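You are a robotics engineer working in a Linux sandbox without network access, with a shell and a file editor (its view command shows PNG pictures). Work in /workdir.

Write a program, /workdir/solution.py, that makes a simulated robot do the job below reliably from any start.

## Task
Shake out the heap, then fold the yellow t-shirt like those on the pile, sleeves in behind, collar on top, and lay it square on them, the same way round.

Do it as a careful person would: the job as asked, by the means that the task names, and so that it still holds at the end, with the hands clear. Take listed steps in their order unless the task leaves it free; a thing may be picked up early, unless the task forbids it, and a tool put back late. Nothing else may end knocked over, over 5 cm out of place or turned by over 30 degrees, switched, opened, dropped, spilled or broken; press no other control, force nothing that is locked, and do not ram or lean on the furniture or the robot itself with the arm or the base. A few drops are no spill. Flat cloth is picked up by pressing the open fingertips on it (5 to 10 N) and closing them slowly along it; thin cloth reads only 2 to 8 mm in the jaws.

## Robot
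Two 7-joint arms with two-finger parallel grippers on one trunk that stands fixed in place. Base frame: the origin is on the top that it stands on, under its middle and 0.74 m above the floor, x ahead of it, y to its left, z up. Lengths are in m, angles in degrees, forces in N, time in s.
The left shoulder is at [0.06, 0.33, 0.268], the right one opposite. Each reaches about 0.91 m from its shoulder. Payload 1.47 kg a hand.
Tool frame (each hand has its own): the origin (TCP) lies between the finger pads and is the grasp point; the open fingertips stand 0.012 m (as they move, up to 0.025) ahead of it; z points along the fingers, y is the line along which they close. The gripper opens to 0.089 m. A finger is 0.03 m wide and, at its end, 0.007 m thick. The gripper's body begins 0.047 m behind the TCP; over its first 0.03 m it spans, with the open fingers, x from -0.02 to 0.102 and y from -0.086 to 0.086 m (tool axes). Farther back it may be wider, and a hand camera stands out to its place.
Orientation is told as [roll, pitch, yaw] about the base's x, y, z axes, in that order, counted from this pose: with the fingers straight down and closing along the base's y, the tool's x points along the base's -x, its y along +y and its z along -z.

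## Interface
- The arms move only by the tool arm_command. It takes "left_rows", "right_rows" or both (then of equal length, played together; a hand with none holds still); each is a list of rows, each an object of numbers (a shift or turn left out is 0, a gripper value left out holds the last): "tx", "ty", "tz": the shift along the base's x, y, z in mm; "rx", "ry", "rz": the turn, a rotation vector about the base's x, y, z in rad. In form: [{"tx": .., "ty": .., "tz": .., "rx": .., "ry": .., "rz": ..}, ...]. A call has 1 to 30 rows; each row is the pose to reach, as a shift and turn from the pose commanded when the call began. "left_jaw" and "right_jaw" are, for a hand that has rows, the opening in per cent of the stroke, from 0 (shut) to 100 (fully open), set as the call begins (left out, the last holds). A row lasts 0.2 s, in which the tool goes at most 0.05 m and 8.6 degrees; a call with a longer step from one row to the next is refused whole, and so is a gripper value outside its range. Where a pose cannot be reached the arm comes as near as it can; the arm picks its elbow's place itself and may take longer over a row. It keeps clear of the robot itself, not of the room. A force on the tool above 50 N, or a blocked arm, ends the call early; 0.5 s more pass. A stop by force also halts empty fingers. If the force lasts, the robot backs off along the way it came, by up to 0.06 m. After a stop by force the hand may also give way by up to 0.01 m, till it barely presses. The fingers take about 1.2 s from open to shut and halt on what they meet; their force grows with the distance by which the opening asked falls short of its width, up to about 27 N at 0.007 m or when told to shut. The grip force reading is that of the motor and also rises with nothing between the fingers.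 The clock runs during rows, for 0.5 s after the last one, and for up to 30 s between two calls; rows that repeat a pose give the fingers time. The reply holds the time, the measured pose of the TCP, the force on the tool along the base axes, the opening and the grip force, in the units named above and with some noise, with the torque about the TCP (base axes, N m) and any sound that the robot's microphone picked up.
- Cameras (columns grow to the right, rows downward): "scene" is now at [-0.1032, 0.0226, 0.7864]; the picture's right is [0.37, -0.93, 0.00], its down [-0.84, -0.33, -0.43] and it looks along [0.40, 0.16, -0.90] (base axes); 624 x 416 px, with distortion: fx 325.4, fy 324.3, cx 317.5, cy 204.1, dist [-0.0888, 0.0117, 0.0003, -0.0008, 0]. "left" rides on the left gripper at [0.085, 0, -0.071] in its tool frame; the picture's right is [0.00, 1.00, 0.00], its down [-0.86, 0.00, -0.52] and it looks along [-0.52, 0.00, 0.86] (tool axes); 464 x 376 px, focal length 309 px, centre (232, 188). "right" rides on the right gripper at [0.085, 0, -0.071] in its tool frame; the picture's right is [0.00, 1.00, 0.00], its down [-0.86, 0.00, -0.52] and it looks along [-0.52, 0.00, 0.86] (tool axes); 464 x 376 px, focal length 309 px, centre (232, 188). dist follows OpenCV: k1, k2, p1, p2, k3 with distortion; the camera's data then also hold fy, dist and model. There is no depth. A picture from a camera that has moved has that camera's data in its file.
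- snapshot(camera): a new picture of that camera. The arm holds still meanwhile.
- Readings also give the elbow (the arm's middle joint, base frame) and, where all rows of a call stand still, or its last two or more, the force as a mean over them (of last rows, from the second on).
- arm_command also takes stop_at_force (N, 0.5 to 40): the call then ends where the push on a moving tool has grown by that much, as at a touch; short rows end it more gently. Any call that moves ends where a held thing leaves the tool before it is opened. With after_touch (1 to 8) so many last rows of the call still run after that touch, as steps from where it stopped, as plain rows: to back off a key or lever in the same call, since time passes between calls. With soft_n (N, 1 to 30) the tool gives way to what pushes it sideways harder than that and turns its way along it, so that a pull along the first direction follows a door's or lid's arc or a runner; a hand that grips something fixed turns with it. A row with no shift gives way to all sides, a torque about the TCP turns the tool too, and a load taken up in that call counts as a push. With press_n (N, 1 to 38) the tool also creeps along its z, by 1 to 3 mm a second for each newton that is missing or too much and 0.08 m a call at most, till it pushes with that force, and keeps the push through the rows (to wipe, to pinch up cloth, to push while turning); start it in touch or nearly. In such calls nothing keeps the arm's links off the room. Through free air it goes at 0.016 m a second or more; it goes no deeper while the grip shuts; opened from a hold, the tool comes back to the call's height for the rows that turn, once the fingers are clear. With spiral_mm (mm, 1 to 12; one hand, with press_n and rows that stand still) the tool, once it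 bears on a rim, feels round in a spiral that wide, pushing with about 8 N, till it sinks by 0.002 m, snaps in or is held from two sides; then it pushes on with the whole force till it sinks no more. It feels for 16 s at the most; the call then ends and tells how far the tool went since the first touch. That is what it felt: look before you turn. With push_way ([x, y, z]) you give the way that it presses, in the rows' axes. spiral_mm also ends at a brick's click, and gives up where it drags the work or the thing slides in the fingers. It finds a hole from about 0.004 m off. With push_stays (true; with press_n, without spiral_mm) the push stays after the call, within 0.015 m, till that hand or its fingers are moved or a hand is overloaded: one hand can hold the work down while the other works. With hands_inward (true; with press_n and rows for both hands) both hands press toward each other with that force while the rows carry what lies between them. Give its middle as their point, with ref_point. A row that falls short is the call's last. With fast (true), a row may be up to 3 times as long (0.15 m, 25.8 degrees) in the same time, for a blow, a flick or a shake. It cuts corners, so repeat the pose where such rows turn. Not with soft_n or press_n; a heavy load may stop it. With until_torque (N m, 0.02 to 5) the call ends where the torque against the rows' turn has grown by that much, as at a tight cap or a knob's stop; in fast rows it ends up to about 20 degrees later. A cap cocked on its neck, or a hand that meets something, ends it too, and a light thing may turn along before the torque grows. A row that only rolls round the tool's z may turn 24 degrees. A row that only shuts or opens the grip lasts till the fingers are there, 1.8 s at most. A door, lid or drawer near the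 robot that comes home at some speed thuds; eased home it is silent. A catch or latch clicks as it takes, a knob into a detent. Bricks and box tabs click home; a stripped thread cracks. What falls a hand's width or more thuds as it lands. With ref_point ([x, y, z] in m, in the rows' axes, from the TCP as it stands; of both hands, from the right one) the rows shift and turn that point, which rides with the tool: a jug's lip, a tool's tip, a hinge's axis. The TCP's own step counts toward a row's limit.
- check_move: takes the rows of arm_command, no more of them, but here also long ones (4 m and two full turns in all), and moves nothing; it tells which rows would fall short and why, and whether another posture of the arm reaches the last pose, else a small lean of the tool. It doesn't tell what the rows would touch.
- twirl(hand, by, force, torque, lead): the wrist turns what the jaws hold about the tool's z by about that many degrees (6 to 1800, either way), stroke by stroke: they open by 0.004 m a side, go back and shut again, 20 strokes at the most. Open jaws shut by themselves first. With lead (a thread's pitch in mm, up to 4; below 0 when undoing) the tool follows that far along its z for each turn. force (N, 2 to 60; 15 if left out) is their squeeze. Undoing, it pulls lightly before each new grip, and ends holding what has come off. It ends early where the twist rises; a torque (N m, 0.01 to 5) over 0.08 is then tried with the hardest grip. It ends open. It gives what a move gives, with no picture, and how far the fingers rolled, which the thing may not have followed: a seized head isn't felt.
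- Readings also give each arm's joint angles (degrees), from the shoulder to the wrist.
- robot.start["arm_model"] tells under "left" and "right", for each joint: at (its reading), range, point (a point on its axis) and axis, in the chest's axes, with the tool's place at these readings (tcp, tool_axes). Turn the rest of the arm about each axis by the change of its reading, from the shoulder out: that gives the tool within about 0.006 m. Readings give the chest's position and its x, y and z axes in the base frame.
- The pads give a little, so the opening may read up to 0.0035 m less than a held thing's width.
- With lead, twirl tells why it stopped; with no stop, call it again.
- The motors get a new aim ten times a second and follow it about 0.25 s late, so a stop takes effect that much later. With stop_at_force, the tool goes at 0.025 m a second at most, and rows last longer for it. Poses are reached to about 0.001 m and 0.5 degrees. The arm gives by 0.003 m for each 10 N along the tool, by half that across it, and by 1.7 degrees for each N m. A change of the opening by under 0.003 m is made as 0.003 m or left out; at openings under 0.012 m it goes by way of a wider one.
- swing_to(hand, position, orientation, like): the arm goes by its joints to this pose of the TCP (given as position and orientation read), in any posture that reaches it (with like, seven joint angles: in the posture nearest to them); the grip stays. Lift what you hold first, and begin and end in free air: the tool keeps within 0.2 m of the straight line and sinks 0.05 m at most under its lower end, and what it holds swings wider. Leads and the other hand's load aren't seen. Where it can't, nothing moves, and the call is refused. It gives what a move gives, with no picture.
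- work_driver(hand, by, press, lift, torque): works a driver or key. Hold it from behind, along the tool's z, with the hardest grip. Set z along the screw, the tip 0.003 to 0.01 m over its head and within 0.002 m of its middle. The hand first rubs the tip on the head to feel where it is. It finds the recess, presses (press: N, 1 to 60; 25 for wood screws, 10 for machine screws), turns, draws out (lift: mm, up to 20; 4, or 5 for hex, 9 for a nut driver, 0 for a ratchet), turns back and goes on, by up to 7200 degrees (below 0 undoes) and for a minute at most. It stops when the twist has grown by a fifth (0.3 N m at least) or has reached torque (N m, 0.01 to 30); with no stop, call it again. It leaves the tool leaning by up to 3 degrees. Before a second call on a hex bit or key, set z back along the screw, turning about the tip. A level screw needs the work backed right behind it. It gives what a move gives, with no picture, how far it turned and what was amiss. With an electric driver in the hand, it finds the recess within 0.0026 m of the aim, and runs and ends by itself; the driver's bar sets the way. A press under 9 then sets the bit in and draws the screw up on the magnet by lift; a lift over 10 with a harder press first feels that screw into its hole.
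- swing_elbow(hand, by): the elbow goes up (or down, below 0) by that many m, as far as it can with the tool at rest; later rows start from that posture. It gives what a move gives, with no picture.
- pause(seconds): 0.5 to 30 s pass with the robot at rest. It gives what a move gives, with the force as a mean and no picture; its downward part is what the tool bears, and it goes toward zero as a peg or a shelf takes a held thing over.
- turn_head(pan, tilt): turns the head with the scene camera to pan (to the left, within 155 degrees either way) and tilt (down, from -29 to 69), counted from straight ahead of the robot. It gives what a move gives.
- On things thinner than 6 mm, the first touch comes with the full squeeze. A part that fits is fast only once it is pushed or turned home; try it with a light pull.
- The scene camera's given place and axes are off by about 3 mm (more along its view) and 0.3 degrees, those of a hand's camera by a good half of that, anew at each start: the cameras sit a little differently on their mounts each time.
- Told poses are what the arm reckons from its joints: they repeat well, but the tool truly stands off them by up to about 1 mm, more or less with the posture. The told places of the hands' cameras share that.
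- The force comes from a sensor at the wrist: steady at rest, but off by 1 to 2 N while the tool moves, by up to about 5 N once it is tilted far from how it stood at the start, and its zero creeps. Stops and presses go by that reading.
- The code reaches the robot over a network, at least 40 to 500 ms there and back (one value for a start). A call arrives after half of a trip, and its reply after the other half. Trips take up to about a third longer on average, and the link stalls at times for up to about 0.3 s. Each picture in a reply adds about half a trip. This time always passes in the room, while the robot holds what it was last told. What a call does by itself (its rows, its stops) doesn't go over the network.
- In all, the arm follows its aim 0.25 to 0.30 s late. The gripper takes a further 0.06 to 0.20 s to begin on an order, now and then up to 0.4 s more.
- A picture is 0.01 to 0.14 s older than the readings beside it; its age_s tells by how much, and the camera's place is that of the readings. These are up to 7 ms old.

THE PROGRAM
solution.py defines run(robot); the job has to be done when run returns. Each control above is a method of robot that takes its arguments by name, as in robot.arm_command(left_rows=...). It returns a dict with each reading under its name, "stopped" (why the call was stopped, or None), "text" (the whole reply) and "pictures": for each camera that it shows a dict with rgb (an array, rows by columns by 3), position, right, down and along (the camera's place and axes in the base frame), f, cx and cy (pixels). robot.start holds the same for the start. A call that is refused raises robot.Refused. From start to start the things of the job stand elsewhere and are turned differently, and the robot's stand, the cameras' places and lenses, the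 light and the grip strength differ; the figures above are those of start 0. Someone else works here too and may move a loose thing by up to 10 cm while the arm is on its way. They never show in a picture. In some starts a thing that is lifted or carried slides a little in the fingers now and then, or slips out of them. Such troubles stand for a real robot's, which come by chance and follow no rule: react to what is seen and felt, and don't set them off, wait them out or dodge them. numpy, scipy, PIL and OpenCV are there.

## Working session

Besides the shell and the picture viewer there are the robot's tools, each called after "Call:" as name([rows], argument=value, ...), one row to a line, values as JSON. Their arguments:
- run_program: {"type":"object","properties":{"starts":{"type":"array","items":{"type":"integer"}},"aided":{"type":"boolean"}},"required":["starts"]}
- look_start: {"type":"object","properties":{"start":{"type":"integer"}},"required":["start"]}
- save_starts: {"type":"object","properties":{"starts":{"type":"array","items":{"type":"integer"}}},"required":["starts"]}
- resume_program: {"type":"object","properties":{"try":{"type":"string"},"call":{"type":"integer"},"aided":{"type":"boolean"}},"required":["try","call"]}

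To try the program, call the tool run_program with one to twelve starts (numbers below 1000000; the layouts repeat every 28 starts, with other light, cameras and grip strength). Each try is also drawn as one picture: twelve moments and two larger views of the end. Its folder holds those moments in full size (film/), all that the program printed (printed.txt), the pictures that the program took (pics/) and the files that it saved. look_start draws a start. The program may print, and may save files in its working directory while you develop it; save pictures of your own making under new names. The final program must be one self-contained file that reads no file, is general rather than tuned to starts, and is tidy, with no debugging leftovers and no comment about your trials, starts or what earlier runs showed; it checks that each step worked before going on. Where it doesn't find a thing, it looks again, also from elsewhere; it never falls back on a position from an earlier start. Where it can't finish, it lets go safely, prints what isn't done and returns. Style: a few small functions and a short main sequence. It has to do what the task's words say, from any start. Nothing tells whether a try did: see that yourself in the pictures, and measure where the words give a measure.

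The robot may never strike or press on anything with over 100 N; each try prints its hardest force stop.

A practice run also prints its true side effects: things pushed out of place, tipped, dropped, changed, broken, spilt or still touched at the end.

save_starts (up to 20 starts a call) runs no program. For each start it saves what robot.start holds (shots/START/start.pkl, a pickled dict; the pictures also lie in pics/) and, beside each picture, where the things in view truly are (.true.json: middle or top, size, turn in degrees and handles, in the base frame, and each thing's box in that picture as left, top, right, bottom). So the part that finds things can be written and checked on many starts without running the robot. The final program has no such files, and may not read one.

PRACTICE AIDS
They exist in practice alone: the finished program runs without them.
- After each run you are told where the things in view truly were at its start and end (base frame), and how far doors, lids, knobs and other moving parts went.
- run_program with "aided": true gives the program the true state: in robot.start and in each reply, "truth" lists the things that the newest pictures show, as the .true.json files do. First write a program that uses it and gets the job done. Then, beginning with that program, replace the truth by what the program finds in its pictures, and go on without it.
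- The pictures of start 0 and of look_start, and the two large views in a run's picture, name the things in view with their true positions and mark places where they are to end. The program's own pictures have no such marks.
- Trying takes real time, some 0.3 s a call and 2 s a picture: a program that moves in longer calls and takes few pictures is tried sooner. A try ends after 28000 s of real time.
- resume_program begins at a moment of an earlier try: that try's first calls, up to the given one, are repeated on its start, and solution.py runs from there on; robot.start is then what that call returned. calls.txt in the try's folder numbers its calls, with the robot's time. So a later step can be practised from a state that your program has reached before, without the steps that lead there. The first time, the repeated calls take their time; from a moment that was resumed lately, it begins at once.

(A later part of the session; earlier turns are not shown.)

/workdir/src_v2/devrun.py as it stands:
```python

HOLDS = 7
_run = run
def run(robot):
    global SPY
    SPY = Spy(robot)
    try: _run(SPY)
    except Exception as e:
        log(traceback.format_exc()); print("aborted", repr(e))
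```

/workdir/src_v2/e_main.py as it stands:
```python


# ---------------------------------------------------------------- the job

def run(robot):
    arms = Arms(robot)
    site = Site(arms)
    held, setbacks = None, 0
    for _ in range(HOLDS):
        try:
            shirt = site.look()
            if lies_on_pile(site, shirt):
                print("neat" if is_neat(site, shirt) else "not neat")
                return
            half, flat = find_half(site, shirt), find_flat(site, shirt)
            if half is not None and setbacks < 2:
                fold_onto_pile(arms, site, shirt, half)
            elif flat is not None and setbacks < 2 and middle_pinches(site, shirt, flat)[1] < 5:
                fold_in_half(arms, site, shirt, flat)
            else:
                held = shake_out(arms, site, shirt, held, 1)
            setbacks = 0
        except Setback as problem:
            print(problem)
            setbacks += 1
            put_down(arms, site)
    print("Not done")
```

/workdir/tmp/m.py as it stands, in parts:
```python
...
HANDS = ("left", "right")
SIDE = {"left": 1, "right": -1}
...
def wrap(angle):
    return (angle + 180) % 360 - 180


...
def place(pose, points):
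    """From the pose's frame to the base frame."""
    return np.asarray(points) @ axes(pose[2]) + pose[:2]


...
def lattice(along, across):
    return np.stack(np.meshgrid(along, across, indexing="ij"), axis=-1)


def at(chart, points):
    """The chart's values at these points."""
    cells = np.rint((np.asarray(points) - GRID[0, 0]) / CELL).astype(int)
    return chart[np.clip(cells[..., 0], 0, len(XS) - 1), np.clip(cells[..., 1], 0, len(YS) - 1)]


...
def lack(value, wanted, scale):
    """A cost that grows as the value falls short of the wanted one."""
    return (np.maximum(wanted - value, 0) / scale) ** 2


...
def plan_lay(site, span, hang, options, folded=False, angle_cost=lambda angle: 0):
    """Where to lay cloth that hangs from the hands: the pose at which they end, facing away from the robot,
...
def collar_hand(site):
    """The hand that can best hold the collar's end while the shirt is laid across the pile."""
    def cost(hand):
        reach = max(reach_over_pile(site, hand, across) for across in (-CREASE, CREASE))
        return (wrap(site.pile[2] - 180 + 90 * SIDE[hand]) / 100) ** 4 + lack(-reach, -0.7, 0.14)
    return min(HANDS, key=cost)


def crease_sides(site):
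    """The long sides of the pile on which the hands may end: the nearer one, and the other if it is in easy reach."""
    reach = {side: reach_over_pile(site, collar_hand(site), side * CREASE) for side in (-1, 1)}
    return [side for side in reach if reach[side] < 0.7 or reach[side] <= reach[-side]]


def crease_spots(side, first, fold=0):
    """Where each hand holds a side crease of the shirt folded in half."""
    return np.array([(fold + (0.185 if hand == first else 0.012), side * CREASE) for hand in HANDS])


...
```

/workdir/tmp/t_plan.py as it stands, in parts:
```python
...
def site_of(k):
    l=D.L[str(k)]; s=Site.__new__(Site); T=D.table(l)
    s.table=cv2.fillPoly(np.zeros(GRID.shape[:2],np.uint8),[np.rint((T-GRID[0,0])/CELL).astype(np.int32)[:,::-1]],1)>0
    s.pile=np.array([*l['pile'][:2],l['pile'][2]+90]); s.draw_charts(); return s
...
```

```bash
cd /workdir && cat src/d_steps.py src/e_main.py
```

```text
# ---------------------------------------------------------------- holding and laying

def plan_lay(site, span, hang, options, folded=False, angle_cost=lambda angle: 0):
    """Where to lay cloth that hangs from the hands: the pose at which they end, facing away from the robot,
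    and the sense in which they get there. Each option is a sense and the spots that are to be pinched next.
    Folded cloth has to lie level and be let go right at the table."""
    lying = site.cloth_cost + folded * 150 * site.drape
    ending = lack(site.from_edge, 0, 0.04) + folded * lack(site.from_pile, 0.075, 0.012).clip(max=12)
    plans = []
    for sense, next_spots in options:
        covered = lattice(-sense * np.linspace(0, hang, 7), np.linspace(-0.17, 0.17, 9))
        terms = [(lying, covered), (10 * site.drape, covered[-2:]),
                 (ending, lattice([0], np.linspace(-span, span, 9) / 2))]
        for hand, spots in zip(HANDS, next_spots):
            track = lattice(-sense * np.linspace(-0.03, hang, 6), [SIDE[hand] * span / 2])
            terms += [(site.pinch_cost[hand], spots), (2 * site.hand_cost[hand], track)]
        pose, cost = cheapest_pose(terms, (0.4, 0.0), 0.36, 0.01, np.arange(-70, 71, 5),
                                   lambda angle: 0.15 * (angle / 60) ** 4 + angle_cost(angle))
        plans.append((cost, pose, sense))
    return min(plans, key=lambda plan: plan[0])[1:]


def hover_over(arms, pinches, line, ends):
    """Bring the hands above their pinches, turned so that the wrists can follow the pair to this line
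    and over these ends, and so that the cameras are out of the way."""
    left, right = (pinches[hand][:2] for hand in HANDS)
    turning = line - 90 - wrap(azimuth(left - right) - 90)

    def strain(hand, turn):
        start = wrist_turn(hand, pinches[hand], turn)
        bearings = [azimuth(end + SIDE[hand] * unit(line) * length(left - right) / 2 - SHOULDER[hand][:2])
                    for end in ends]
        most = max(abs(start), *(abs(start + turning + wrap(turn - start - bearing)) for bearing in bearings))
        camera = pinches[hand][:2] + 0.1 * unit(turn)
        crowded = min(length(camera - (left + right) / 2) + 0.05, length(camera)) < 0.1
        return most + 60 * crowded + 1000 * (most > 168)

    choices = product(*(pinches[hand][2] + np.array([90, -90]) for hand in HANDS))
    for turns in sorted(choices, key=lambda turns: sum(map(strain, HANDS, turns))):
        if sum(map(strain, HANDS, turns)) < 1000 and all(
                arms.swing(hand, [*pinches[hand][:2], HOVER, turn, 0, 0])
                and arms.can_reach(hand, [*pinches[hand][:2], 0.005, turn, 0, 0]) for hand, turn in zip(HANDS, turns)):
            return
        arms.park()
    raise Setback("the hands cannot get to the cloth")


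def pinch(arms, site, shirt, spots, opening, two_layers=None):
    """Press the open fingertips on the cloth and close them along it, again if they catch too little.
    One hand may be named that has to catch two layers."""
    for tries_left in (2, 1, 0):
        heights = {hand: at(site.floor, spot) + 0.008 for hand, spot in spots.items()}
        arms.move({hand: [*spot, heights[hand]] for hand, spot in spots.items()}, jaw=opening)
        arms.stay(spots, 7 if max(heights.values()) < 0.025 else 24, press_n=8)
        arms.stay(spots, 4, jaw=0, press_n=8)
        thin = tries_left and two_layers in spots and arms.reading[two_layers + "_finger_gap"] < 0.0042
        spots = {hand: spot + 0.006 * unit(azimuth(centre_of(shirt.mask) - spot)) for hand, spot in spots.items()
                 if not arms.holds(hand) or (thin and hand == two_layers)}
        if not spots:
            return
        arms.stay(spots, 1, jaw=opening)
        arms.shift(spots, [0, 0, 0.04])
    raise Setback("the fingers did not catch the cloth")


def take(arms, site, shirt, pinches, line, ends, opening, two_layers=None):
    hover_over(arms, pinches, line, ends)
    site.check_unmoved()
    pinch(arms, site, shirt, {hand: pinches[hand][:2] for hand in HANDS}, opening, two_layers)


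def check_held(arms):
    if not all(map(arms.holds, HANDS)):
        raise Setback("the cloth slipped out of the fingers")


def pull_taut(arms, most, force):
    """Draw the hands apart until the cloth between them pulls, then ease off."""
    check_held(arms)
    arms.raise_elbows()
    middle, line, span = arms.pair()
    if most > span:
        arms.carry([[*middle, line, most]], step=0.01, stop_at_force=force)
        middle, line, span = arms.pair()
        arms.carry([[*middle, line, span - 0.008]])


def shake(arms):
    swing = np.array([*unit(arms.pair()[1] - 90) * 0.03, 0, 0, 0, 0])
    strokes = (1, 1, -1, -1, 1, 1, -1, -1, 0, 0, 0)
    arms.play({hand: [arms.way[hand] + stroke * swing for stroke in strokes] for hand in HANDS}, fast=True)
    check_held(arms)


def let_go(arms, way):
    """Open a little and stroke on, which lays the pinched ridges flat, then rise."""
    arms.stay(HANDS, 1, jaw=25)
    arms.shift(HANDS, [*way * 0.035, 0], step=0.015)
    arms.shift(HANDS, [0, 0, 0.04], step=0.02)
    withdraw(arms, HANDS)


def withdraw(arms, hands):
    """Open the fingers wide and rise clear of everything, as far as the arms can."""
    with suppress(Setback):
        arms.move({hand: [*arms.way[hand][:2], max(arms.way[hand][2], HOVER)] for hand in hands}, jaw=100)


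def lay(arms, site, pose, sense, hang):
    """Let the lower edge touch down and draw the hands down and away from it, toward the pose.
    Each hand keeps clear of what lies under its half of the cloth."""
    middle, _, span = arms.pair()
    along = -sense * np.linspace(hang, 0, int(hang / 0.005))
    swept = place(pose, lattice(along, np.linspace(span / 2, -span / 2, 16))).reshape(len(along), 2, 8, 2)
    ground, floor = (at(chart, swept).max(axis=2) for chart in (site.drape, site.floor))
    hanging = hang - np.r_[0, np.cumsum(np.hypot(np.diff(along), np.diff(ground.mean(axis=1))))]
    path = []
    for index in np.flatnonzero(hanging > -0.004)[::-6][::-1]:
        left, right = np.maximum(ground[index] + hanging[index] + min(hanging[index], 0.02), floor[index])
        path.append([*place(pose, (along[index], 0)), (left + right) / 2, pose[2] + 90,
                     span - 0.2 * abs(left - right), left - right])
    arms.carry([[*path[0][:2], max(middle[2], path[0][2]), pose[2] + 90], *path], step=0.045)
    check_held(arms)
    let_go(arms, sense * unit(pose[2]))


def draw_out(arms, site, hand):
    """Lay cloth that hangs from one hand down in a long strip across a free part of the table."""
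    terms = [(site.pinch_cost[hand], lattice([-0.03, 0.03], [0.2 * side])) for hand, side in SIDE.items()]
    pose, _ = cheapest_pose([*terms, (site.cloth_cost, lattice([-0.06, 0.06], np.linspace(-0.2, 0.2, 9)))],
                            STAGE, 0.24, 0.02, np.arange(-60, 61, 10))
    start, end = place(pose, [(0, -0.15 * SIDE[hand]), (0, 0.21 * SIDE[hand])])
    arms.move({hand: [[*arms.way[hand][:2], HIGH], [*start, HIGH]]})
    arms.raise_elbows()
    arms.move({hand: [[*start, 0.38], [*end, at(site.floor, end) + 0.02]]})


def put_down(arms, site):
    """Let go of whatever is held; cloth that hangs is first laid on the table."""
    arms.sync(HANDS)
    hanging = [hand for hand in HANDS if arms.holds(hand) and arms.way[hand][2] > 0.04]
    for hand in sorted(HANDS, key=lambda hand: hand in hanging[:1]):
        with suppress(Setback):
            if hand in hanging[:1]:
                draw_out(arms, site, hand)
        with suppress(Setback):
            arms.stay([hand], 1, jaw=max(40, min(arms.reading[hand + "_finger_gap"] * 1100, 100)))
            arms.shift([hand], [0, 0, 0.03])
        withdraw(arms, [hand])
        arms.park([hand])


def pluck(arms, site, shirt, spot):
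    """Take the shirt at this spot with one hand and draw it out, so that its corners come apart."""
    hand = min(HANDS, key=lambda hand: at(site.hand_cost[hand], spot))
    turn = closing_way(site, spot, azimuth(spot - SHOULDER[hand][:2]) + 90)[2] - 90
    if not arms.swing(hand, [*spot, HOVER, turn, 0, 0]):
        raise Setback("the hand cannot get to the cloth")
    pinch(arms, site, shirt, {hand: spot}, 35)
    arms.shift([hand], [0, 0, 0.1])
    put_down(arms, site)


# ---------------------------------------------------------------- shaking out

def tips_of(mask):
    """The corners of the mask's outline and how pointed each is: 0 on a straight edge, 1 at a right angle."""
    border = GRID[tuple(contour_of(mask)[:, 0, ::-1].T)]
    walked = np.cumsum(length(border - np.roll(border, 1, axis=0)))
    sharpness = (0.52 - at(blur(mask, 0.016), border)) / 0.24
    tips = []
    for index in np.argsort(-sharpness):
        apart = np.abs(walked[tips] - walked[index])
        if sharpness[index] > 0.45 and (np.minimum(apart, walked[-1] - apart) > 0.058).all():
            tips.append(index)
    return list(zip(border[tips], sharpness[tips]))


def grain_of(shirt):
    """The way in which most of the cloth's folds run."""
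    slope_x, slope_y = np.gradient(blur(np.log(shirt.view.sum(axis=-1) + 10), 0.002))
    slopes = (slope_x + 1j * slope_y)[depth_inside(shirt.mask) > 0.012]
    return 90 + np.angle(np.sum(slopes ** 2 / (np.abs(slopes) + 1e-9)), deg=True) / 2


def by_hands(site, first, second):
    """The two spots shared out between the hands, and what that costs."""
    options = []
    for left, right in ((first, second), (second, first)):
        crossed = lack(-abs(wrap(azimuth(left[:2] - right[:2]) - 95)), -60, 40)
        cost = at(site.pinch_cost["left"], left[:2]) + at(site.pinch_cost["right"], right[:2]) + crossed
        options.append(({"left": left, "right": right}, float(cost)))
    return min(options, key=lambda option: option[1])


def choose_corners(site, shirt, held):
    """A spot at a corner for each hand, and whether these are the hem's: else the likeliest pair of true
    corners, well away from where the shirt was last held."""
    hem, match = fit_outline(shirt.mask, HEM_OUTLINE, 0.28, site.table)
    hem_ends = place(hem, [(0, -WIDTH / 2), (0, WIDTH / 2)])
    grain, options = grain_of(shirt), []
    for (first, sharp), (second, also_sharp) in combinations(tips_of(shirt.mask), 2):
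        tips, span = np.array([first, second]), length(first - second)
        spots, cost = by_hands(site, *(centre_of(shirt.mask & (length(GRID - tip) < 0.028)) for tip in tips))
        is_hem = match > 0.62 and length(tips[:, None] - hem_ends).min(axis=0).max() < 0.045
        askew = np.sin(np.radians(azimuth(first - second) - grain)) ** 8
        if held is None:
            merit = 14 * span + 3.5 * (min(sharp, 0.67) + min(also_sharp, 0.67)) - 1.5 * askew
        else:
            freshness = length(tips[:, None] - held).min(axis=1).mean()
            merit = 3 * is_hem + 4 * freshness - 8 * abs(span - WIDTH) + 0.3 * (sharp + also_sharp) - lack(-cost, -2, 1.5)
        if length(spots["left"] - spots["right"]) > 0.174:
            options.append((merit, spots, is_hem))
    return max(options, key=lambda option: option[0])[1:] if options else (None, False)


def closing_way(site, spot, line):
    """The pinch at this spot: the fingers close along the line unless one would land on the pile."""
    terms = [(lack(site.from_pile, 0.04, 0.02), lattice([-0.025, 0.025], [-0.012, 0.012]))]
    return cheapest_pose(terms, spot, 0, 1, line + np.arange(-90, 90, 15),
                         lambda angle: 0.3 * np.sin(np.radians(angle - line)) ** 2)[0]


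def shake_out(arms, site, shirt, held, turn_over):
    """Lift the shirt by two corners, shake it and lay it down; gives where the hands let go."""
    spots, is_hem = choose_corners(site, shirt, held)
    if spots is None:
        rim = GRID[np.abs(depth_inside(shirt.mask) - 0.014) < CELL]
        return pluck(arms, site, shirt, rim[at(np.minimum(*site.pinch_cost.values()), rim).argmin()])
    line = azimuth(spots["left"] - spots["right"])
    take(arms, site, shirt, {hand: closing_way(site, spots[hand], line) for hand in HANDS}, 90, [STAGE], 35)
    middle, line, _ = arms.pair()
    toward = centre_of(shirt.mask) - middle[:2]
    arms.carry([[*middle[:2] + 0.6 * toward, 0.1 + length(toward), line], [*STAGE, HIGH, np.clip(line, 70, 110)]])
    pull_taut(arms, 0.6, 2.0)
    shake(arms)
    span = arms.pair()[2]
    if is_hem and span < 0.35:
        turning = np.sign(toward @ unit(line - 90))
        hang, senses = 0.4, [turning if turn_over else 1]
        next_spots = lattice([0.165 - 0.02 * senses[0] * turning], [0.125])
    else:
        hang, senses = 0.26 if span > 0.35 else 0.4, [1, -1]
        next_spots = lattice([hang - 0.025], [0.11, 0.19])
    options = [(sense, [next_spots * (-sense, side) for side in SIDE.values()]) for sense in senses]
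    lay(arms, site, *plan_lay(site, span, hang, options), hang)
    return np.array([arms.way[hand][:2] for hand in HANDS])


# ---------------------------------------------------------------- folding

def find_flat(site, shirt):
    """The pose of the place for the fold across, pointing to the collar, if the shirt lies spread out face up;
    and whether it lies spread out face down instead."""
    if area_of(shirt.mask) < 0.62 * AREA:
        return None, False
    fits = []
    for scale in (0.85, 0.92, 0.99):
        pose, match = fit_outline(shirt.mask, [line * (scale, 1) for line in FLAT_OUTLINE], 0.064, site.table)
        seam, clearness = find_seam(shirt.view, shirt.mask, pose, 0.22 * scale - 0.065)
        fits.append((clearness > 0.68, match, np.array([*place(pose, (seam[0] - SEAM_TO_FOLD, 0)), pose[2]])))
    face_up, match, flat = max(fits, key=lambda fit: fit[:2])
    if face_up and match > 0.45:
        return flat, False
    return None, match > 0.6 and area_of(shirt.mask) > 0.72 * AREA


def reach_over_pile(site, first, across):
    """How far the arms reach to lay a crease there, the first hand holding the collar's end."""
    return max(length(place(site.pile, (0.085 if hand == first else -0.1, across)) - SHOULDER[hand][:2])
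               for hand in HANDS)


def collar_hand(site):
    """The hand that can best hold the collar's end while the shirt is laid across the pile."""
    def cost(hand):
        reach = max(reach_over_pile(site, hand, across) for across in (-CREASE, CREASE))
        return (wrap(site.pile[2] - 180 + 90 * SIDE[hand]) / 100) ** 4 + lack(-reach, -0.7, 0.14)
    return min(HANDS, key=cost)


def crease_sides(site):
    """The long sides of the pile on which the hands may end: the nearer one, and the other if it is in easy reach."""
    reach = {side: reach_over_pile(site, collar_hand(site), side * CREASE) for side in (-1, 1)}
    return [side for side in reach if reach[side] < 0.7 or reach[side] <= reach[-side]]


def crease_spots(side, first, fold=0):
    """Where each hand holds a side crease of the shirt folded in half."""
    return np.array([(fold + (0.185 if hand == first else 0.012), side * CREASE) for hand in HANDS])


def middle_pinches(site, shirt, flat):
    """A pinch on the fold across near each side edge."""
    pinches = []
    for side, edge in zip((-1, 1), extent(shirt.mask, flat, 1, -0.03, 0.015)):
        spots = place(flat, [(0, side * across) for across in np.linspace(0.1, min(side * edge - 0.019, 0.143), 20)])
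        pinches.append(np.array([*spots[max((at(site.from_edge, spots) > 0.028).sum() - 1, 0)], flat[2]]))
    return by_hands(site, *pinches)


def fold_in_half(arms, site, shirt, flat):
    """Lift the shirt by its middle and lay it down with the collar's half on top."""
    pinches, _ = middle_pinches(site, shirt, flat)
    left, right = (pinches[hand][:2] for hand in HANDS)
    sense = -np.sign(unit(azimuth(left - right) - 90) @ unit(flat[2]))
    hang, first = 0.215, collar_hand(site)
    held_at = (0.03, local(flat, (left + right) / 2)[1])
    options = [(sense, -sense * (crease_spots(side, first) - held_at)) for side in crease_sides(site)]
    pose, _ = plan_lay(site, length(left - right), hang, options, True,
                       lambda angle: (wrap(angle + 90 * sense + 90 * SIDE[first] - 90) / 85) ** 6)
    take(arms, site, shirt, pinches, pose[2] + 90, [pose[:2], place(pose, (-sense * hang, 0))], 50)
    middle, line, _ = arms.pair()
    arms.carry([[*middle[:2], hang + 0.1, line]], step=0.03)
    pull_taut(arms, WIDTH, 1.5)
    lay(arms, site, pose, sense, hang)


def find_half(site, shirt):
    """The pose of the fold below the collar, pointing to it, if the shirt lies in half with the collar on top."""
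    if not 0.38 < area_of(shirt.mask) / AREA < 0.64:
        return None
    pose, match = fit_outline(shirt.mask, HALF_OUTLINE, 0.16, site.table)
    seam, clearness = find_seam(shirt.view, shirt.mask, pose, SEAM_TO_FOLD)
    half = np.array([*place(pose, (0, seam[1] / 2)), pose[2]])
    fold, top = extent(shirt.mask, half, 0, 0, CREASE)
    return half if match > 0.5 and clearness > 0.65 and abs(top - fold - PILE_LENGTH) < 0.028 else None


def fold_onto_pile(arms, site, shirt, half):
    """Lift the half by one side crease, turn the other side under on the pile and lay the rest over it."""
    site.measure_pile()
    first = collar_hand(site)
    side = min(crease_sides(site), key=lambda side: reach_over_pile(site, first, side * CREASE) + sum(
        at(site.pinch_cost[hand], spot) for hand, spot in zip(HANDS, place(half, crease_spots(side, first)))))
    spots = crease_spots(side, first, extent(shirt.mask, half, 0, side * CREASE, 0.02)[0])
    pinches = {hand: np.array([*place(half, spot), half[2] + 90]) for hand, spot in zip(HANDS, spots)}
    line = 90 + wrap(site.pile[2] + 90 * SIDE[first] - 180)
    offset = spots[:, 0].mean() - extent(shirt.mask, half, 0, 0, CREASE)[1] / 2 + 0.013

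    def over(across, height):
        return [*place(site.pile, (offset, side * across)), PILE_TOP + height, line]

    path = [over(0.055, 0.35), over(-0.105, 0.186), over(0.05, 0.028), over(0.07, 0.018)]
    take(arms, site, shirt, pinches, line, [np.array(point[:2]) for point in path], 50, first)
    middle, start_line, _ = arms.pair()
    inward = -side * unit(half[2] + 90)
    arms.carry([[*middle[:2] + inward * 0.06, 0.2, start_line], [*middle[:2] + inward * 0.08, 0.41, start_line]],
               step=0.03)
    arms.raise_elbows()
    arms.carry(path[:1])
    check_held(arms)
    arms.carry(path[1:], step=0.02)
    let_go(arms, side * unit(site.pile[2] + 90))


def lies_on_pile(site, shirt):
    return area_of(shirt.mask) < 0.42 * AREA and (site.from_pile[shirt.mask] < 0.04).mean() > 0.75


def is_neat(site, shirt):
    """Whether the shirt's edges follow those of the pile and its collar shows in the middle."""
    view = from_above(shirt.picture, PILE_TOP + 0.028)
    mask = filled(contour_of(is_yellow(view, site)))
    ends = [extent(mask, site.pile, 0, across, 0.02) / (PILE_LENGTH / 2) for across in (-0.045, 0.045)]
    sides = [extent(mask, site.pile, 1, along, 0.02) / (PILE_WIDTH / 2) for along in (-0.07, 0, 0.06)]
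    error = max(np.abs(np.subtract(ends, (-1, 1))).max() * PILE_LENGTH, np.abs(np.subtract(sides, (-1, 1))).max() * PILE_WIDTH) / 2
    seam, clearness = find_seam(view, mask, site.pile, PILE_LENGTH / 2 - 0.07)
    return error < 0.027 and site.from_pile[mask].max() < 0.035 and clearness > 0.55 and abs(seam[1]) < 0.025


# ---------------------------------------------------------------- the job

def fold(arms, site):
    """Look, take the step that the shirt's state calls for, and look again; gives whether the job is done."""
    held, halved, setbacks = None, False, 0
    for holds_left in range(HOLDS, -1, -1):
        try:
            shirt = site.look()
            if lies_on_pile(site, shirt) and is_neat(site, shirt):
                return True
            if holds_left < (5 if lies_on_pile(site, shirt) else 1):
                break
            half = find_half(site, shirt) if halved and setbacks < 2 else None
            flat, face_down = find_flat(site, shirt)
            if lies_on_pile(site, shirt):
                halved, held = False, pluck(arms, site, shirt, place(site.pile, (0.05, 0)))
            elif half is not None:
                fold_onto_pile(arms, site, shirt, half)
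            elif flat is not None and setbacks < 2 and middle_pinches(site, shirt, flat)[1] < 5:
                fold_in_half(arms, site, shirt, flat)
                halved, held = True, None
            else:
                halved, held = False, shake_out(arms, site, shirt, held, face_down)
            setbacks = 0
        except Setback as problem:
            print("Trying again:", problem)
            setbacks += 1
            put_down(arms, site)
    return False


def run(robot):
    arms = Arms(robot)
    try:
        site = Site(arms)
    except Setback as problem:
        print("Not done, the shirt is untouched:", problem)
        return
    if fold(arms, site):
        print("Done: the shirt lies folded on the pile.")
    else:
        print("Not done: the shirt does not lie neatly folded on the pile.")
```

```bash
cd /workdir && cat tmp/build.sh tmp/sub.py tmp/t_plan.py; ls src tmp; cat src/*harness* 2>/dev/null
```

```text
#!/bin/bash
# usage: build.sh exp|dev|final
cd /workdir
case $1 in
 exp) cat src/{a_base,b_arms,c_see,d_steps,harness,exp}.py > solution.py;;
 dev) cat src/{a_base,b_arms,c_see,d_steps,e_main,harness,devrun}.py > solution.py;;
 final) cat src/{a_base,b_arms,c_see,d_steps,e_main}.py > solution.py;;
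esac
cat src/{a_base,b_arms,c_see,d_steps}.py > tmp/m.py; [ -f src/e_main.py ] && cat src/e_main.py >> tmp/m.py
python3 -m py_compile solution.py && wc -l solution.py
def sub(path, old, new):
    s=open(path).read(); assert s.count(old)==1,(path,old,s.count(old)); open(path,'w').write(s.replace(old,new))
def swap(path, start, end, new):
    s=open(path).read(); i=s.index(start); j=s.index(end,i+1) if end else len(s); open(path,'w').write(s[:i]+new+s[j:])
A,B,C,D,E,H='src/a_base.py','src/b_arms.py','src/c_see.py','src/d_steps.py','src/e_main.py','src/harness.py'
import sys,json,time; sys.path.insert(0,'/workdir/tmp')
from m import *
import m, draw_lay as D
def site_of(k):
    l=D.L[str(k)]; s=Site.__new__(Site); T=D.table(l)
    s.table=cv2.fillPoly(np.zeros(GRID.shape[:2],np.uint8),[np.rint((T-GRID[0,0])/CELL).astype(np.int32)[:,::-1]],1)>0
    s.pile=np.array([*l['pile'][:2],l['pile'][2]+90]); s.draw_charts(); return s
if __name__=='__main__':
  for which in (0,1,2):
    ims=[]
    for k in (0,1,2,4,6,10,11,13,15,19,22,24,25,26):
        s=site_of(k); im=D.base(k); first=collar_hand(s)
        nc=lambda a:0; care=False
        if which==0: span,hang,opts=0.41,0.26,[(e,[lattice([0.235],[0.11,0.19])*(-e,q) for q in (1,-1)]) for e in (1,-1)]
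        if which==1: span,hang,opts=0.29,0.40,[(1,[(-0.165,0.125),(-0.165,-0.125)])]
        if which==2: span,hang,care,opts,nc=0.29,0.215,True,[(1,-(crease_spots(e,first)-(0.03,0))) for e in crease_sides(s)],lambda angle:(wrap(angle+90+90*SIDE[first]-90)/85)**6
        pose,sense=plan_lay(s,span,hang,opts,care,nc)
        opts=[(o[0],[np.reshape(q,(-1,2))[-1] for q in o[1]]) for o in opts]; nxt=min([o[1] for o in opts if o[0]==sense],key=lambda o:sum(at(s.pinch_cost[h],place(pose,q)) for h,q in zip(HANDS,o))); nx=lambda e:dict(zip(HANDS,nxt))
        cv2.polylines(im,[D.px(place(pose,[(0,.16),(0,-.16),(-sense*hang,-.16),(-sense*hang,.16)]))],True,(0,220,250),2)
        for h in HANDS:
            col=(255,0,0) if h=='left' else (255,0,255)
            cv2.line(im,*[tuple(p) for p in D.px(place(pose,[(0,SIDE[h]*span/2),(-sense*hang,SIDE[h]*span/2)])).tolist()],col,1)
            cv2.circle(im,tuple(D.px(place(pose,nx(sense)[h]))[0].tolist()),4,col,-1)
        cv2.putText(im,'%d %d %s %.2f'%(pose[2],sense,first[0],sum(at(s.pinch_cost[h],place(pose,nx(sense)[h])) for h in HANDS)),(170,35),0,0.5,(0,0,0),1)
        ims.append(im[20:230,40:310])
    cv2.imwrite('/workdir/tmp/p%d.png'%which,np.vstack([np.hstack(ims[i:i+7]) for i in range(0,14,7)]))
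  cv2.imwrite('/workdir/tmp/a.png',np.vstack([cv2.imread('/workdir/tmp/p%d.png'%w) for w in (0,1,2)]))
src:
a_base.py
b_arms.py
c_see.py
d_steps.py
devrun.py
e_main.py
exp.py
harness.py
res.py

tmp:
a.png
b.png
build.sh
col.py
counter
draw_lay.py
exp.py
fake.py
fit_table.py
geo.py
heap.pkl
layouts.json
lib0.py
lib1.py
lib2.py
looks.py
m.py
m0.png
m18.png
m27.png
m9.png
mont.py
o0.png
o16.png
outl.py
p0.png
p1.png
p2.png
packets.py
sub.py
t_col.py
t_collar.py
t_corner.py
t_feas.py
t_ff.py
t_fl.py
t_flat.py
t_h.py
t_heap.py
t_heap2.py
t_heap3.py
t_land.py
t_pile.py
t_plan.py
t_seam.py
t_see.py
t_tab.py
t_zoom.py

# ================================================================ practice harness
import os, time, pickle, traceback
LOG = open("log.txt", "w"); T0 = time.time(); START = int(os.getcwd().split("start")[-1]) if "start" in os.getcwd() else 0
class Spy:
    def __init__(s, r): s.r = r; s.start = r.start; s.Refused = r.Refused; s.t = 0; s.truth = r.start.get("truth"); s.n = 0; s.all = {}
    def __getattr__(s, name):
        def call(**k):
            s.n += 1
            try: rep = getattr(s.r, name)(**k)
            except s.r.Refused as e:
                log("REFUSED", name, rnd(k) if name == "swing_to" else "", e); raise
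            s.t = rep.get("time_s", s.t)
            if name == "snapshot" and rep.get("truth"):
                for t in rep["truth"]: s.all[t["name"]] = t
                s.truth = list(s.all.values())
            extra = [l for l in rep["text"].splitlines() if not l.startswith(("time_s", "left_", "right_", "chest", "head", "left joints", "right joints", "truth", "every row", "taken")) and "changed by as much" not in l]
            if extra and name != "snapshot": log("  TEXT", name, str(extra)[:400])
            return rep
        return call
SPY = None
def log(*a): print("[%d %.0f r%.0f]" % (SPY.n, SPY.t, time.time() - T0), *a, file=LOG, flush=True)
def rnd(v):
    if isinstance(v, dict): return {k: rnd(x) for k, x in v.items()}
    if isinstance(v, (list, tuple)): return [rnd(x) for x in v]
    if isinstance(v, (np.ndarray, float, np.floating)): return np.round(np.asarray(v, float), 3).tolist() if np.size(v) < 30 else "..."
    return v
def state(arms, tag):
    L = arms.reading
    log(tag, *["%s %s gap=%.4f F=%s q=%s |" % (h[0], np.round(arms.way[h], 3).tolist(), L[h + "_finger_gap"], L[h + "_wrist_force"], np.round(L[h + "_joint angles"]).astype(int).tolist()) for h in HANDS])
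def truth(name="yellow t-shirt"):
    for t in SPY.truth or []:
        if t["name"] == name: return t
def traced(name, before=False, after=False):
    f = globals()[name]
    def g(*a, **k):
        if before: state(a[0], "before " + name)
        r = f(*a, **k)
        if after: state(a[0], "after " + name)
        if not before and not after: log(name, "->", rnd(r))
        return r
    globals()[name] = g
for n in ("plan_lay", "find_flat", "find_half", "fit_outline", "find_seam", "middle_pinches", "choose_corners", "is_neat"): traced(n)
for n in ("pinch", "pull_taut"): traced(n, after=True)
for n in ("let_go", "put_down"): traced(n, before=True)
_re = Arms.raise_elbows
def raise_elbows(arms):
    q = [np.round(arms.reading[h + "_joint angles"][:4]).tolist() for h in HANDS]; _re(arms)
    p = [np.round(arms.reading[h + "_joint angles"][:4]).tolist() for h in HANDS]
    if p != q: log("elbows", q, p)
Arms.raise_elbows = raise_elbows
_stay = Arms.stay
def stay(arms, hands, rows, **k):
    _stay(arms, hands, rows, **k)
    if k.get("jaw") == 0: log("closed", {h: (arms.reading[h + "_finger_gap"], round(arms.way[h][2], 3)) for h in hands})
Arms.stay = stay
_init = Setback.__init__
def init(self, *a): _init(self, *a); log("SETBACK", a, [f.name + ":%d" % f.lineno for f in traceback.extract_stack()[-7:-1]])
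Setback.__init__ = init
LOOKS = []
_look = Site.look
def look(site, *a, **k):
    shirt = _look(site, *a, **k); t = truth()
    log("LOOK", len(LOOKS), "area %.2f" % (area_of(shirt.mask) / AREA), "pile", rnd(site.pile), {k: t[k] for k in ("top_z", "lies_open")} if t else "",
        [(u["name"].split()[-2][:4], u["centre"][:2], round(u["yaw"] + 90)) for u in SPY.truth or [] if u["name"] != "yellow t-shirt" and "yaw" in u])
    LOOKS.append(dict(shirt=np.packbits(shirt.mask), picture=dict(shirt.picture), truth=SPY.truth, pile=site.pile, table=np.packbits(site.table), call=SPY.n, pinches=None))
    pickle.dump(LOOKS, open("looks.pkl", "wb"))
    return shirt
Site.look = look
_take = take
def take(arms, site, shirt, pinches, *a, **k):
    log("TAKE", rnd(pinches), rnd(a[0])); LOOKS[-1]["pinches"] = pinches; LOOKS[-1]["pile2"] = site.pile; pickle.dump(LOOKS, open("looks.pkl", "wb"))
    return _take(arms, site, shirt, pinches, *a, **k)
```

```bash
cd /workdir && cat src/devrun.py && bash tmp/build.sh dev && cat > tmp/t_half.py <<'E'
import sys; sys.path.insert(0,'/workdir/tmp')
from t_plan import *
def terms(s,pose,sense,span,hang,spots,first):
    lying = s.cloth_cost + 150*s.drape
    covered = lattice(-sense*np.linspace(0,hang,7),np.linspace(-.17,.17,9))
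    T={'cloth':(s.cloth_cost,covered),'drape':(150*s.drape,covered),'drape2':(10*s.drape,covered[-2:]),'edge':(lack(s.from_edge,0,.04),lattice([0],np.linspace(-span,span,9)/2)),'pileend':(lack(s.from_pile,0.075,0.012).clip(max=12),lattice([0],np.linspace(-span,span,9)/2))}
    for h,sp in zip(HANDS,spots):
        T['pinch'+h[0]]=(s.pinch_cost[h],sp); T['hand'+h[0]]=(2*s.hand_cost[h],lattice(-sense*np.linspace(-.03,hang,6),[SIDE[h]*span/2]))
    o={k:round(float(at(c,place(pose,np.reshape(p,(-1,2)))).mean()),2) for k,(c,p) in T.items()}
    o['ang']=round(0.15*(pose[2]/60)**4+(wrap(pose[2]+90*sense+90*SIDE[first]-90)/85)**6,2)
    return round(sum(o.values()),2),o
for k,old in ((19,None),(26,[.32,-.15,-35]),(13,[.33,-.07,-25]),(25,[.36,-.17,-55]),(1,None),(22,None)):
    s=site_of(k); first=collar_hand(s)
    opts=[(1,-(crease_spots(e,first)-(0.03,0))) for e in crease_sides(s)]
    print(k,first,crease_sides(s),np.round(s.pile,2))
    for o in opts:
        pose,sense=plan_lay(s,.29,.215,[o],True,lambda angle:(wrap(angle+90+90*SIDE[first]-90)/85)**6)
        print('  new',np.round(pose,2),terms(s,pose,1,.29,.215,o[1],first))
        if old: print('  old',old,terms(s,np.array(old),1,.29,.215,o[1],first))
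E
python3 tmp/t_half.py
```

```text
HOLDS = 6
_run = run
def run(robot):
    global SPY
    SPY = Spy(robot)
    try: _run(SPY)
    except Exception as e:
        log(traceback.format_exc()); print("aborted", repr(e))
991 solution.py
19 left [-1, 1] [  0.36   0.14 127.  ]
  new [  0.32  -0.16 -35.  ] (np.float64(3.29), {'cloth': 0.2, 'drape': 0.69, 'drape2': 0.03, 'edge': 0.0, 'pileend': 0.33, 'pinchl': 0.28, 'handl': 0.0, 'pinchr': 0.37, 'handr': 1.3, 'ang': np.float64(0.09)})
  new [  0.35  -0.15 -70.  ] (np.float64(2.87), {'cloth': 0.52, 'drape': 1.43, 'drape2': 0.23, 'edge': 0.17, 'pileend': 0.0, 'pinchl': 0.0, 'handl': 0.03, 'pinchr': 0.08, 'handr': 0.13, 'ang': np.float64(0.28)})
26 left [-1, 1] [  0.36   0.15 141.  ]
  new [  0.32  -0.16 -35.  ] (np.float64(3.25), {'cloth': 0.18, 'drape': 0.59, 'drape2': 0.04, 'edge': 0.0, 'pileend': 0.57, 'pinchl': 0.14, 'handl': 0.0, 'pinchr': 0.34, 'handr': 1.3, 'ang': np.float64(0.09)})
  old [0.32, -0.15, -35] (np.float64(3.63), {'cloth': 0.2, 'drape': 0.74, 'drape2': 0.05, 'edge': 0.0, 'pileend': 1.11, 'pinchl': 0.33, 'handl': 0.0, 'pinchr': 0.19, 'handr': 0.92, 'ang': np.float64(0.09)})
  new [  0.35  -0.15 -70.  ] (np.float64(2.58), {'cloth': 0.47, 'drape': 1.24, 'drape2': 0.22, 'edge': 0.17, 'pileend': 0.0, 'pinchl': 0.0, 'handl': 0.03, 'pinchr': 0.04, 'handr': 0.13, 'ang': np.float64(0.28)})
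  old [0.32, -0.15, -35] (np.float64(6.44), {'cloth': 0.2, 'drape': 0.74, 'drape2': 0.05, 'edge': 0.0, 'pileend': 1.11, 'pinchl': 1.37, 'handl': 0.0, 'pinchr': 1.96, 'handr': 0.92, 'ang': np.float64(0.09)})
13 left [1] [  0.48   0.18 136.  ]
  new [  0.33  -0.1  -35.  ] (np.float64(0.76), {'cloth': 0.0, 'drape': 0.0, 'drape2': 0.0, 'edge': 0.0, 'pileend': 0.04, 'pinchl': 0.21, 'handl': 0.0, 'pinchr': 0.11, 'handr': 0.31, 'ang': np.float64(0.09)})
  old [0.33, -0.07, -25] (np.float64(1.0), {'cloth': 0.01, 'drape': 0.03, 'drape2': 0.0, 'edge': 0.0, 'pileend': 0.41, 'pinchl': 0.18, 'handl': 0.0, 'pinchr': 0.02, 'handr': 0.15, 'ang': np.float64(0.2)})
25 left [1] [  0.44   0.17 161.  ]
  new [  0.36  -0.18 -55.  ] (np.float64(0.7), {'cloth': 0.06, 'drape': 0.21, 'drape2': 0.05, 'edge': 0.0, 'pileend': 0.0, 'pinchl': 0.09, 'handl': 0.03, 'pinchr': 0.05, 'handr': 0.1, 'ang': np.float64(0.11)})
  old [0.36, -0.17, -55] (np.float64(0.69), {'cloth': 0.08, 'drape': 0.29, 'drape2': 0.06, 'edge': 0.0, 'pileend': 0.0, 'pinchl': 0.02, 'handl': 0.02, 'pinchr': 0.0, 'handr': 0.11, 'ang': np.float64(0.11)})
1 left [1] [5.00e-01 1.00e-01 1.34e+02]
  new [  0.36  -0.19 -60.  ] (np.float64(1.14), {'cloth': 0.16, 'drape': 0.54, 'drape2': 0.06, 'edge': 0.0, 'pileend': 0.0, 'pinchl': 0.03, 'handl': 0.04, 'pinchr': 0.04, 'handr': 0.12, 'ang': np.float64(0.15)})
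22 left [-1, 1] [  0.46   0.12 113.  ]
  new [  0.34  -0.18 -45.  ] (np.float64(1.64), {'cloth': 0.08, 'drape': 0.27, 'drape2': 0.0, 'edge': 0.0, 'pileend': 0.28, 'pinchl': 0.0, 'handl': 0.01, 'pinchr': 0.34, 'handr': 0.59, 'ang': np.float64(0.07)})
  new [  0.35  -0.17 -55.  ] (np.float64(1.49), {'cloth': 0.2, 'drape': 0.79, 'drape2': 0.06, 'edge': 0.0, 'pileend': 0.01, 'pinchl': 0.06, 'handl': 0.02, 'pinchr': 0.02, 'handr': 0.22, 'ang': np.float64(0.11)})
```

```bash
cd /workdir && cat tmp/packets.py tmp/t_corner.py && python3 tmp/t_corner.py 'runs/022_start170' 'runs/022_start172' 'runs/022_start175' 'runs/022_start176' 'runs/022_start182' 'runs/022_start187' 'runs/022_start190' 'runs/021_start13' 'runs/021_start25' 'runs/021_start26'; ls runs | tail -30; ls runs/022_start170
```

```text
"""packets.py PATTERN: last look of each run in the true pile frame"""
import sys; sys.path.insert(0,'/workdir/tmp')
from t_see import *
ims=[]
for d in sorted(glob.glob('/workdir/runs/'+sys.argv[1])):
    try: Ls=pickle.load(open(d+'/looks.pkl','rb'))
    except Exception: continue
    for i,L in enumerate(Ls):
        s=site_from(L); sh=reshirt(L,s)
        if not lies_on_pile(s,sh): continue
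        red=[t for t in (L['truth'] or []) if t['name'].startswith('folded red')]
        pose=np.array([*red[0]['centre'][:2],red[0]['yaw']+90]) if red else s.pile
        px=0.0008; N=390; a=(np.arange(N)-N/2)*px
        pts=place(pose,np.stack(np.meshgrid(-a,-a,indexing='ij'),-1))
        v=from_above_pts(L['picture'],0.07,pts); v=v*200/np.percentile(v[150:240,150:240,0],60)
        im=np.ascontiguousarray(v.clip(0,255).astype(np.uint8)[...,::-1])
        P=lambda q:np.rint((N/2-np.asarray(q)/px)[...,::-1]).astype(np.int32)
        for g,col in ((0,(255,255,255)),(0.025,(255,0,0))): cv2.polylines(im,[P(np.array([(1,1),(1,-1),(-1,-1),(-1,1)])*(PILE_LENGTH/2+g,PILE_WIDTH/2+g))],True,col,1)
        txt=d.split('/')[-1].replace('start','')+':%d'%i
        if L['truth']:
            t=ty(L); txt+=' top%.3f '%t['top_z']+str(np.round(local(pose,t['centre'][:2]),3))
            for k,p in enumerate(t['own_corners']): cv2.circle(im,tuple(P(local(pose,p[:2])).tolist()),3,[(255,0,0),(255,160,0),(0,0,255),(160,0,255)][k],-1)
            cv2.circle(im,tuple(P(local(pose,t['neck'][:2])).tolist()),3,(0,0,0),-1)
        cv2.putText(im,txt,(3,13),0,0.48,(255,255,255),1); cv2.putText(im,'neat' if is_neat(s,sh) else 'NOT neat',(3,N-6),0,0.5,(255,255,255),1); ims.append(im)
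W=min(5,len(ims)); ims+=[ims[0]*0]*(-len(ims)%W)
cv2.imwrite('/workdir/tmp/a.png',np.vstack([np.hstack(ims[i:i+W]) for i in range(0,len(ims),W)]))
import sys; sys.path.insert(0,'/workdir/tmp')
from t_see import *
np.set_printoptions(suppress=True,precision=3,linewidth=200)
ims=[]
def rend(L,pose,side,z,N=260,px=0.0017,c=(0,0)):
    a=(np.arange(N)-N/2)*px
    pts=place(pose,np.stack(np.meshgrid(c[0]-a,-a*side,indexing='ij'),-1))
    v=from_above_pts(L['picture'],z,pts); v=v*200/np.percentile(v[N//2-30:N//2+30,N//2-30:N//2+30,0],60)
    return np.ascontiguousarray(v.clip(0,255).astype(np.uint8)[...,::-1]), lambda q:tuple(np.rint(N/2-(np.asarray(q)-c)*(1,side)/px)[::-1].astype(int).tolist())
for pat in sys.argv[1:]:
  for d in sorted(glob.glob('/workdir/runs/'+pat)):
    try: Ls=pickle.load(open(d+'/looks.pkl','rb'))
    except Exception: continue
    for i,L in enumerate(Ls[1:],1):
        s=site_from(L); sh=reshirt(L,s); H=Ls[i-1]
        if not lies_on_pile(s,sh) or not H['pinches']: continue
        s0=site_from(H); h0=reshirt(H,s0); P=np.array([H['pinches'][h][:2] for h in HANDS]); half=find_half(s0,h0)
        if half is None: continue
        q=local(half,P); q=q[np.argsort(q[:,0])]; side=np.sign(q[0,1])
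        wf=extent(h0.mask,half,1,q[0,0]+0.01,0.01)*side
        red=[t for t in (L['truth'] or []) if t['name'].startswith('folded red')]
        pose=np.array([*red[0]['centre'][:2],red[0]['yaw']+90]) if red else s.pile
        m=filled(contour_of(is_yellow(from_above(L['picture'],0.07),s)))
        E=np.array([np.sort(extent(m,pose,1,a,0.008)*side) for a in (-0.09,-0.04,0.02,0.07)])
        print(d[-12:].ljust(12),'side',side,'far len %.3f near %.3f'%(abs(q[0,1])-wf.min(),wf.max()-abs(q[0,1])),'far edge',E[:,0],'near edge',E[:,1],'ends',extent(m,pose,0,0.05*side,0.02),extent(m,pose,0,-0.05*side,0.02))
        a,PX=rend(H,half,side,0.01,c=(0.11,0))
        for p in q: cv2.circle(a,PX(p),3,(255,0,0),-1)
        b,PX=rend(L,pose,side,0.07,px=0.0011)
        cv2.polylines(b,[np.array([PX(np.array(k)*(PILE_LENGTH/2,PILE_WIDTH/2)) for k in((1,1),(1,-1),(-1,-1),(-1,1))])],True,(255,255,255),1)
        cv2.putText(a,d.split('/')[-1].replace('start',''),(3,13),0,0.48,(255,255,255),1)
        if L['truth']: cv2.putText(b,'top %.3f'%ty(L)['top_z'],(3,13),0,0.48,(255,255,255),1)
        ims.append(np.vstack([a[30:-30],b]))
W=min(7,len(ims)); ims+=[ims[0]*0]*(-len(ims)%W)
cv2.imwrite('/workdir/tmp/a.png',np.vstack([np.hstack(ims[i:i+W]) for i in range(0,len(ims),W)]))
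018_start140
018_start157
018_start166
019_start0
019_start1
019_start17
019_start18
019_start20
019_start3
020_start20
021_start0
021_start1
021_start13
021_start17
021_start19
021_start22
021_start25
021_start26
022_start168
022_start169
022_start170
022_start172
022_start174
022_start175
022_start176
022_start182
022_start184
022_start185
022_start187
022_start190
calls.txt
film
film.png
log.txt
looks.pkl
pics
printed.txt
solution.pyTraceback (most recent call last):
  File "/workdir/tmp/t_corner.py", line 33, in <module>
    W=min(7,len(ims)); ims+=[ims[0]*0]*(-len(ims)%W)
                             ~~~^^^
IndexError: list index out of range
```

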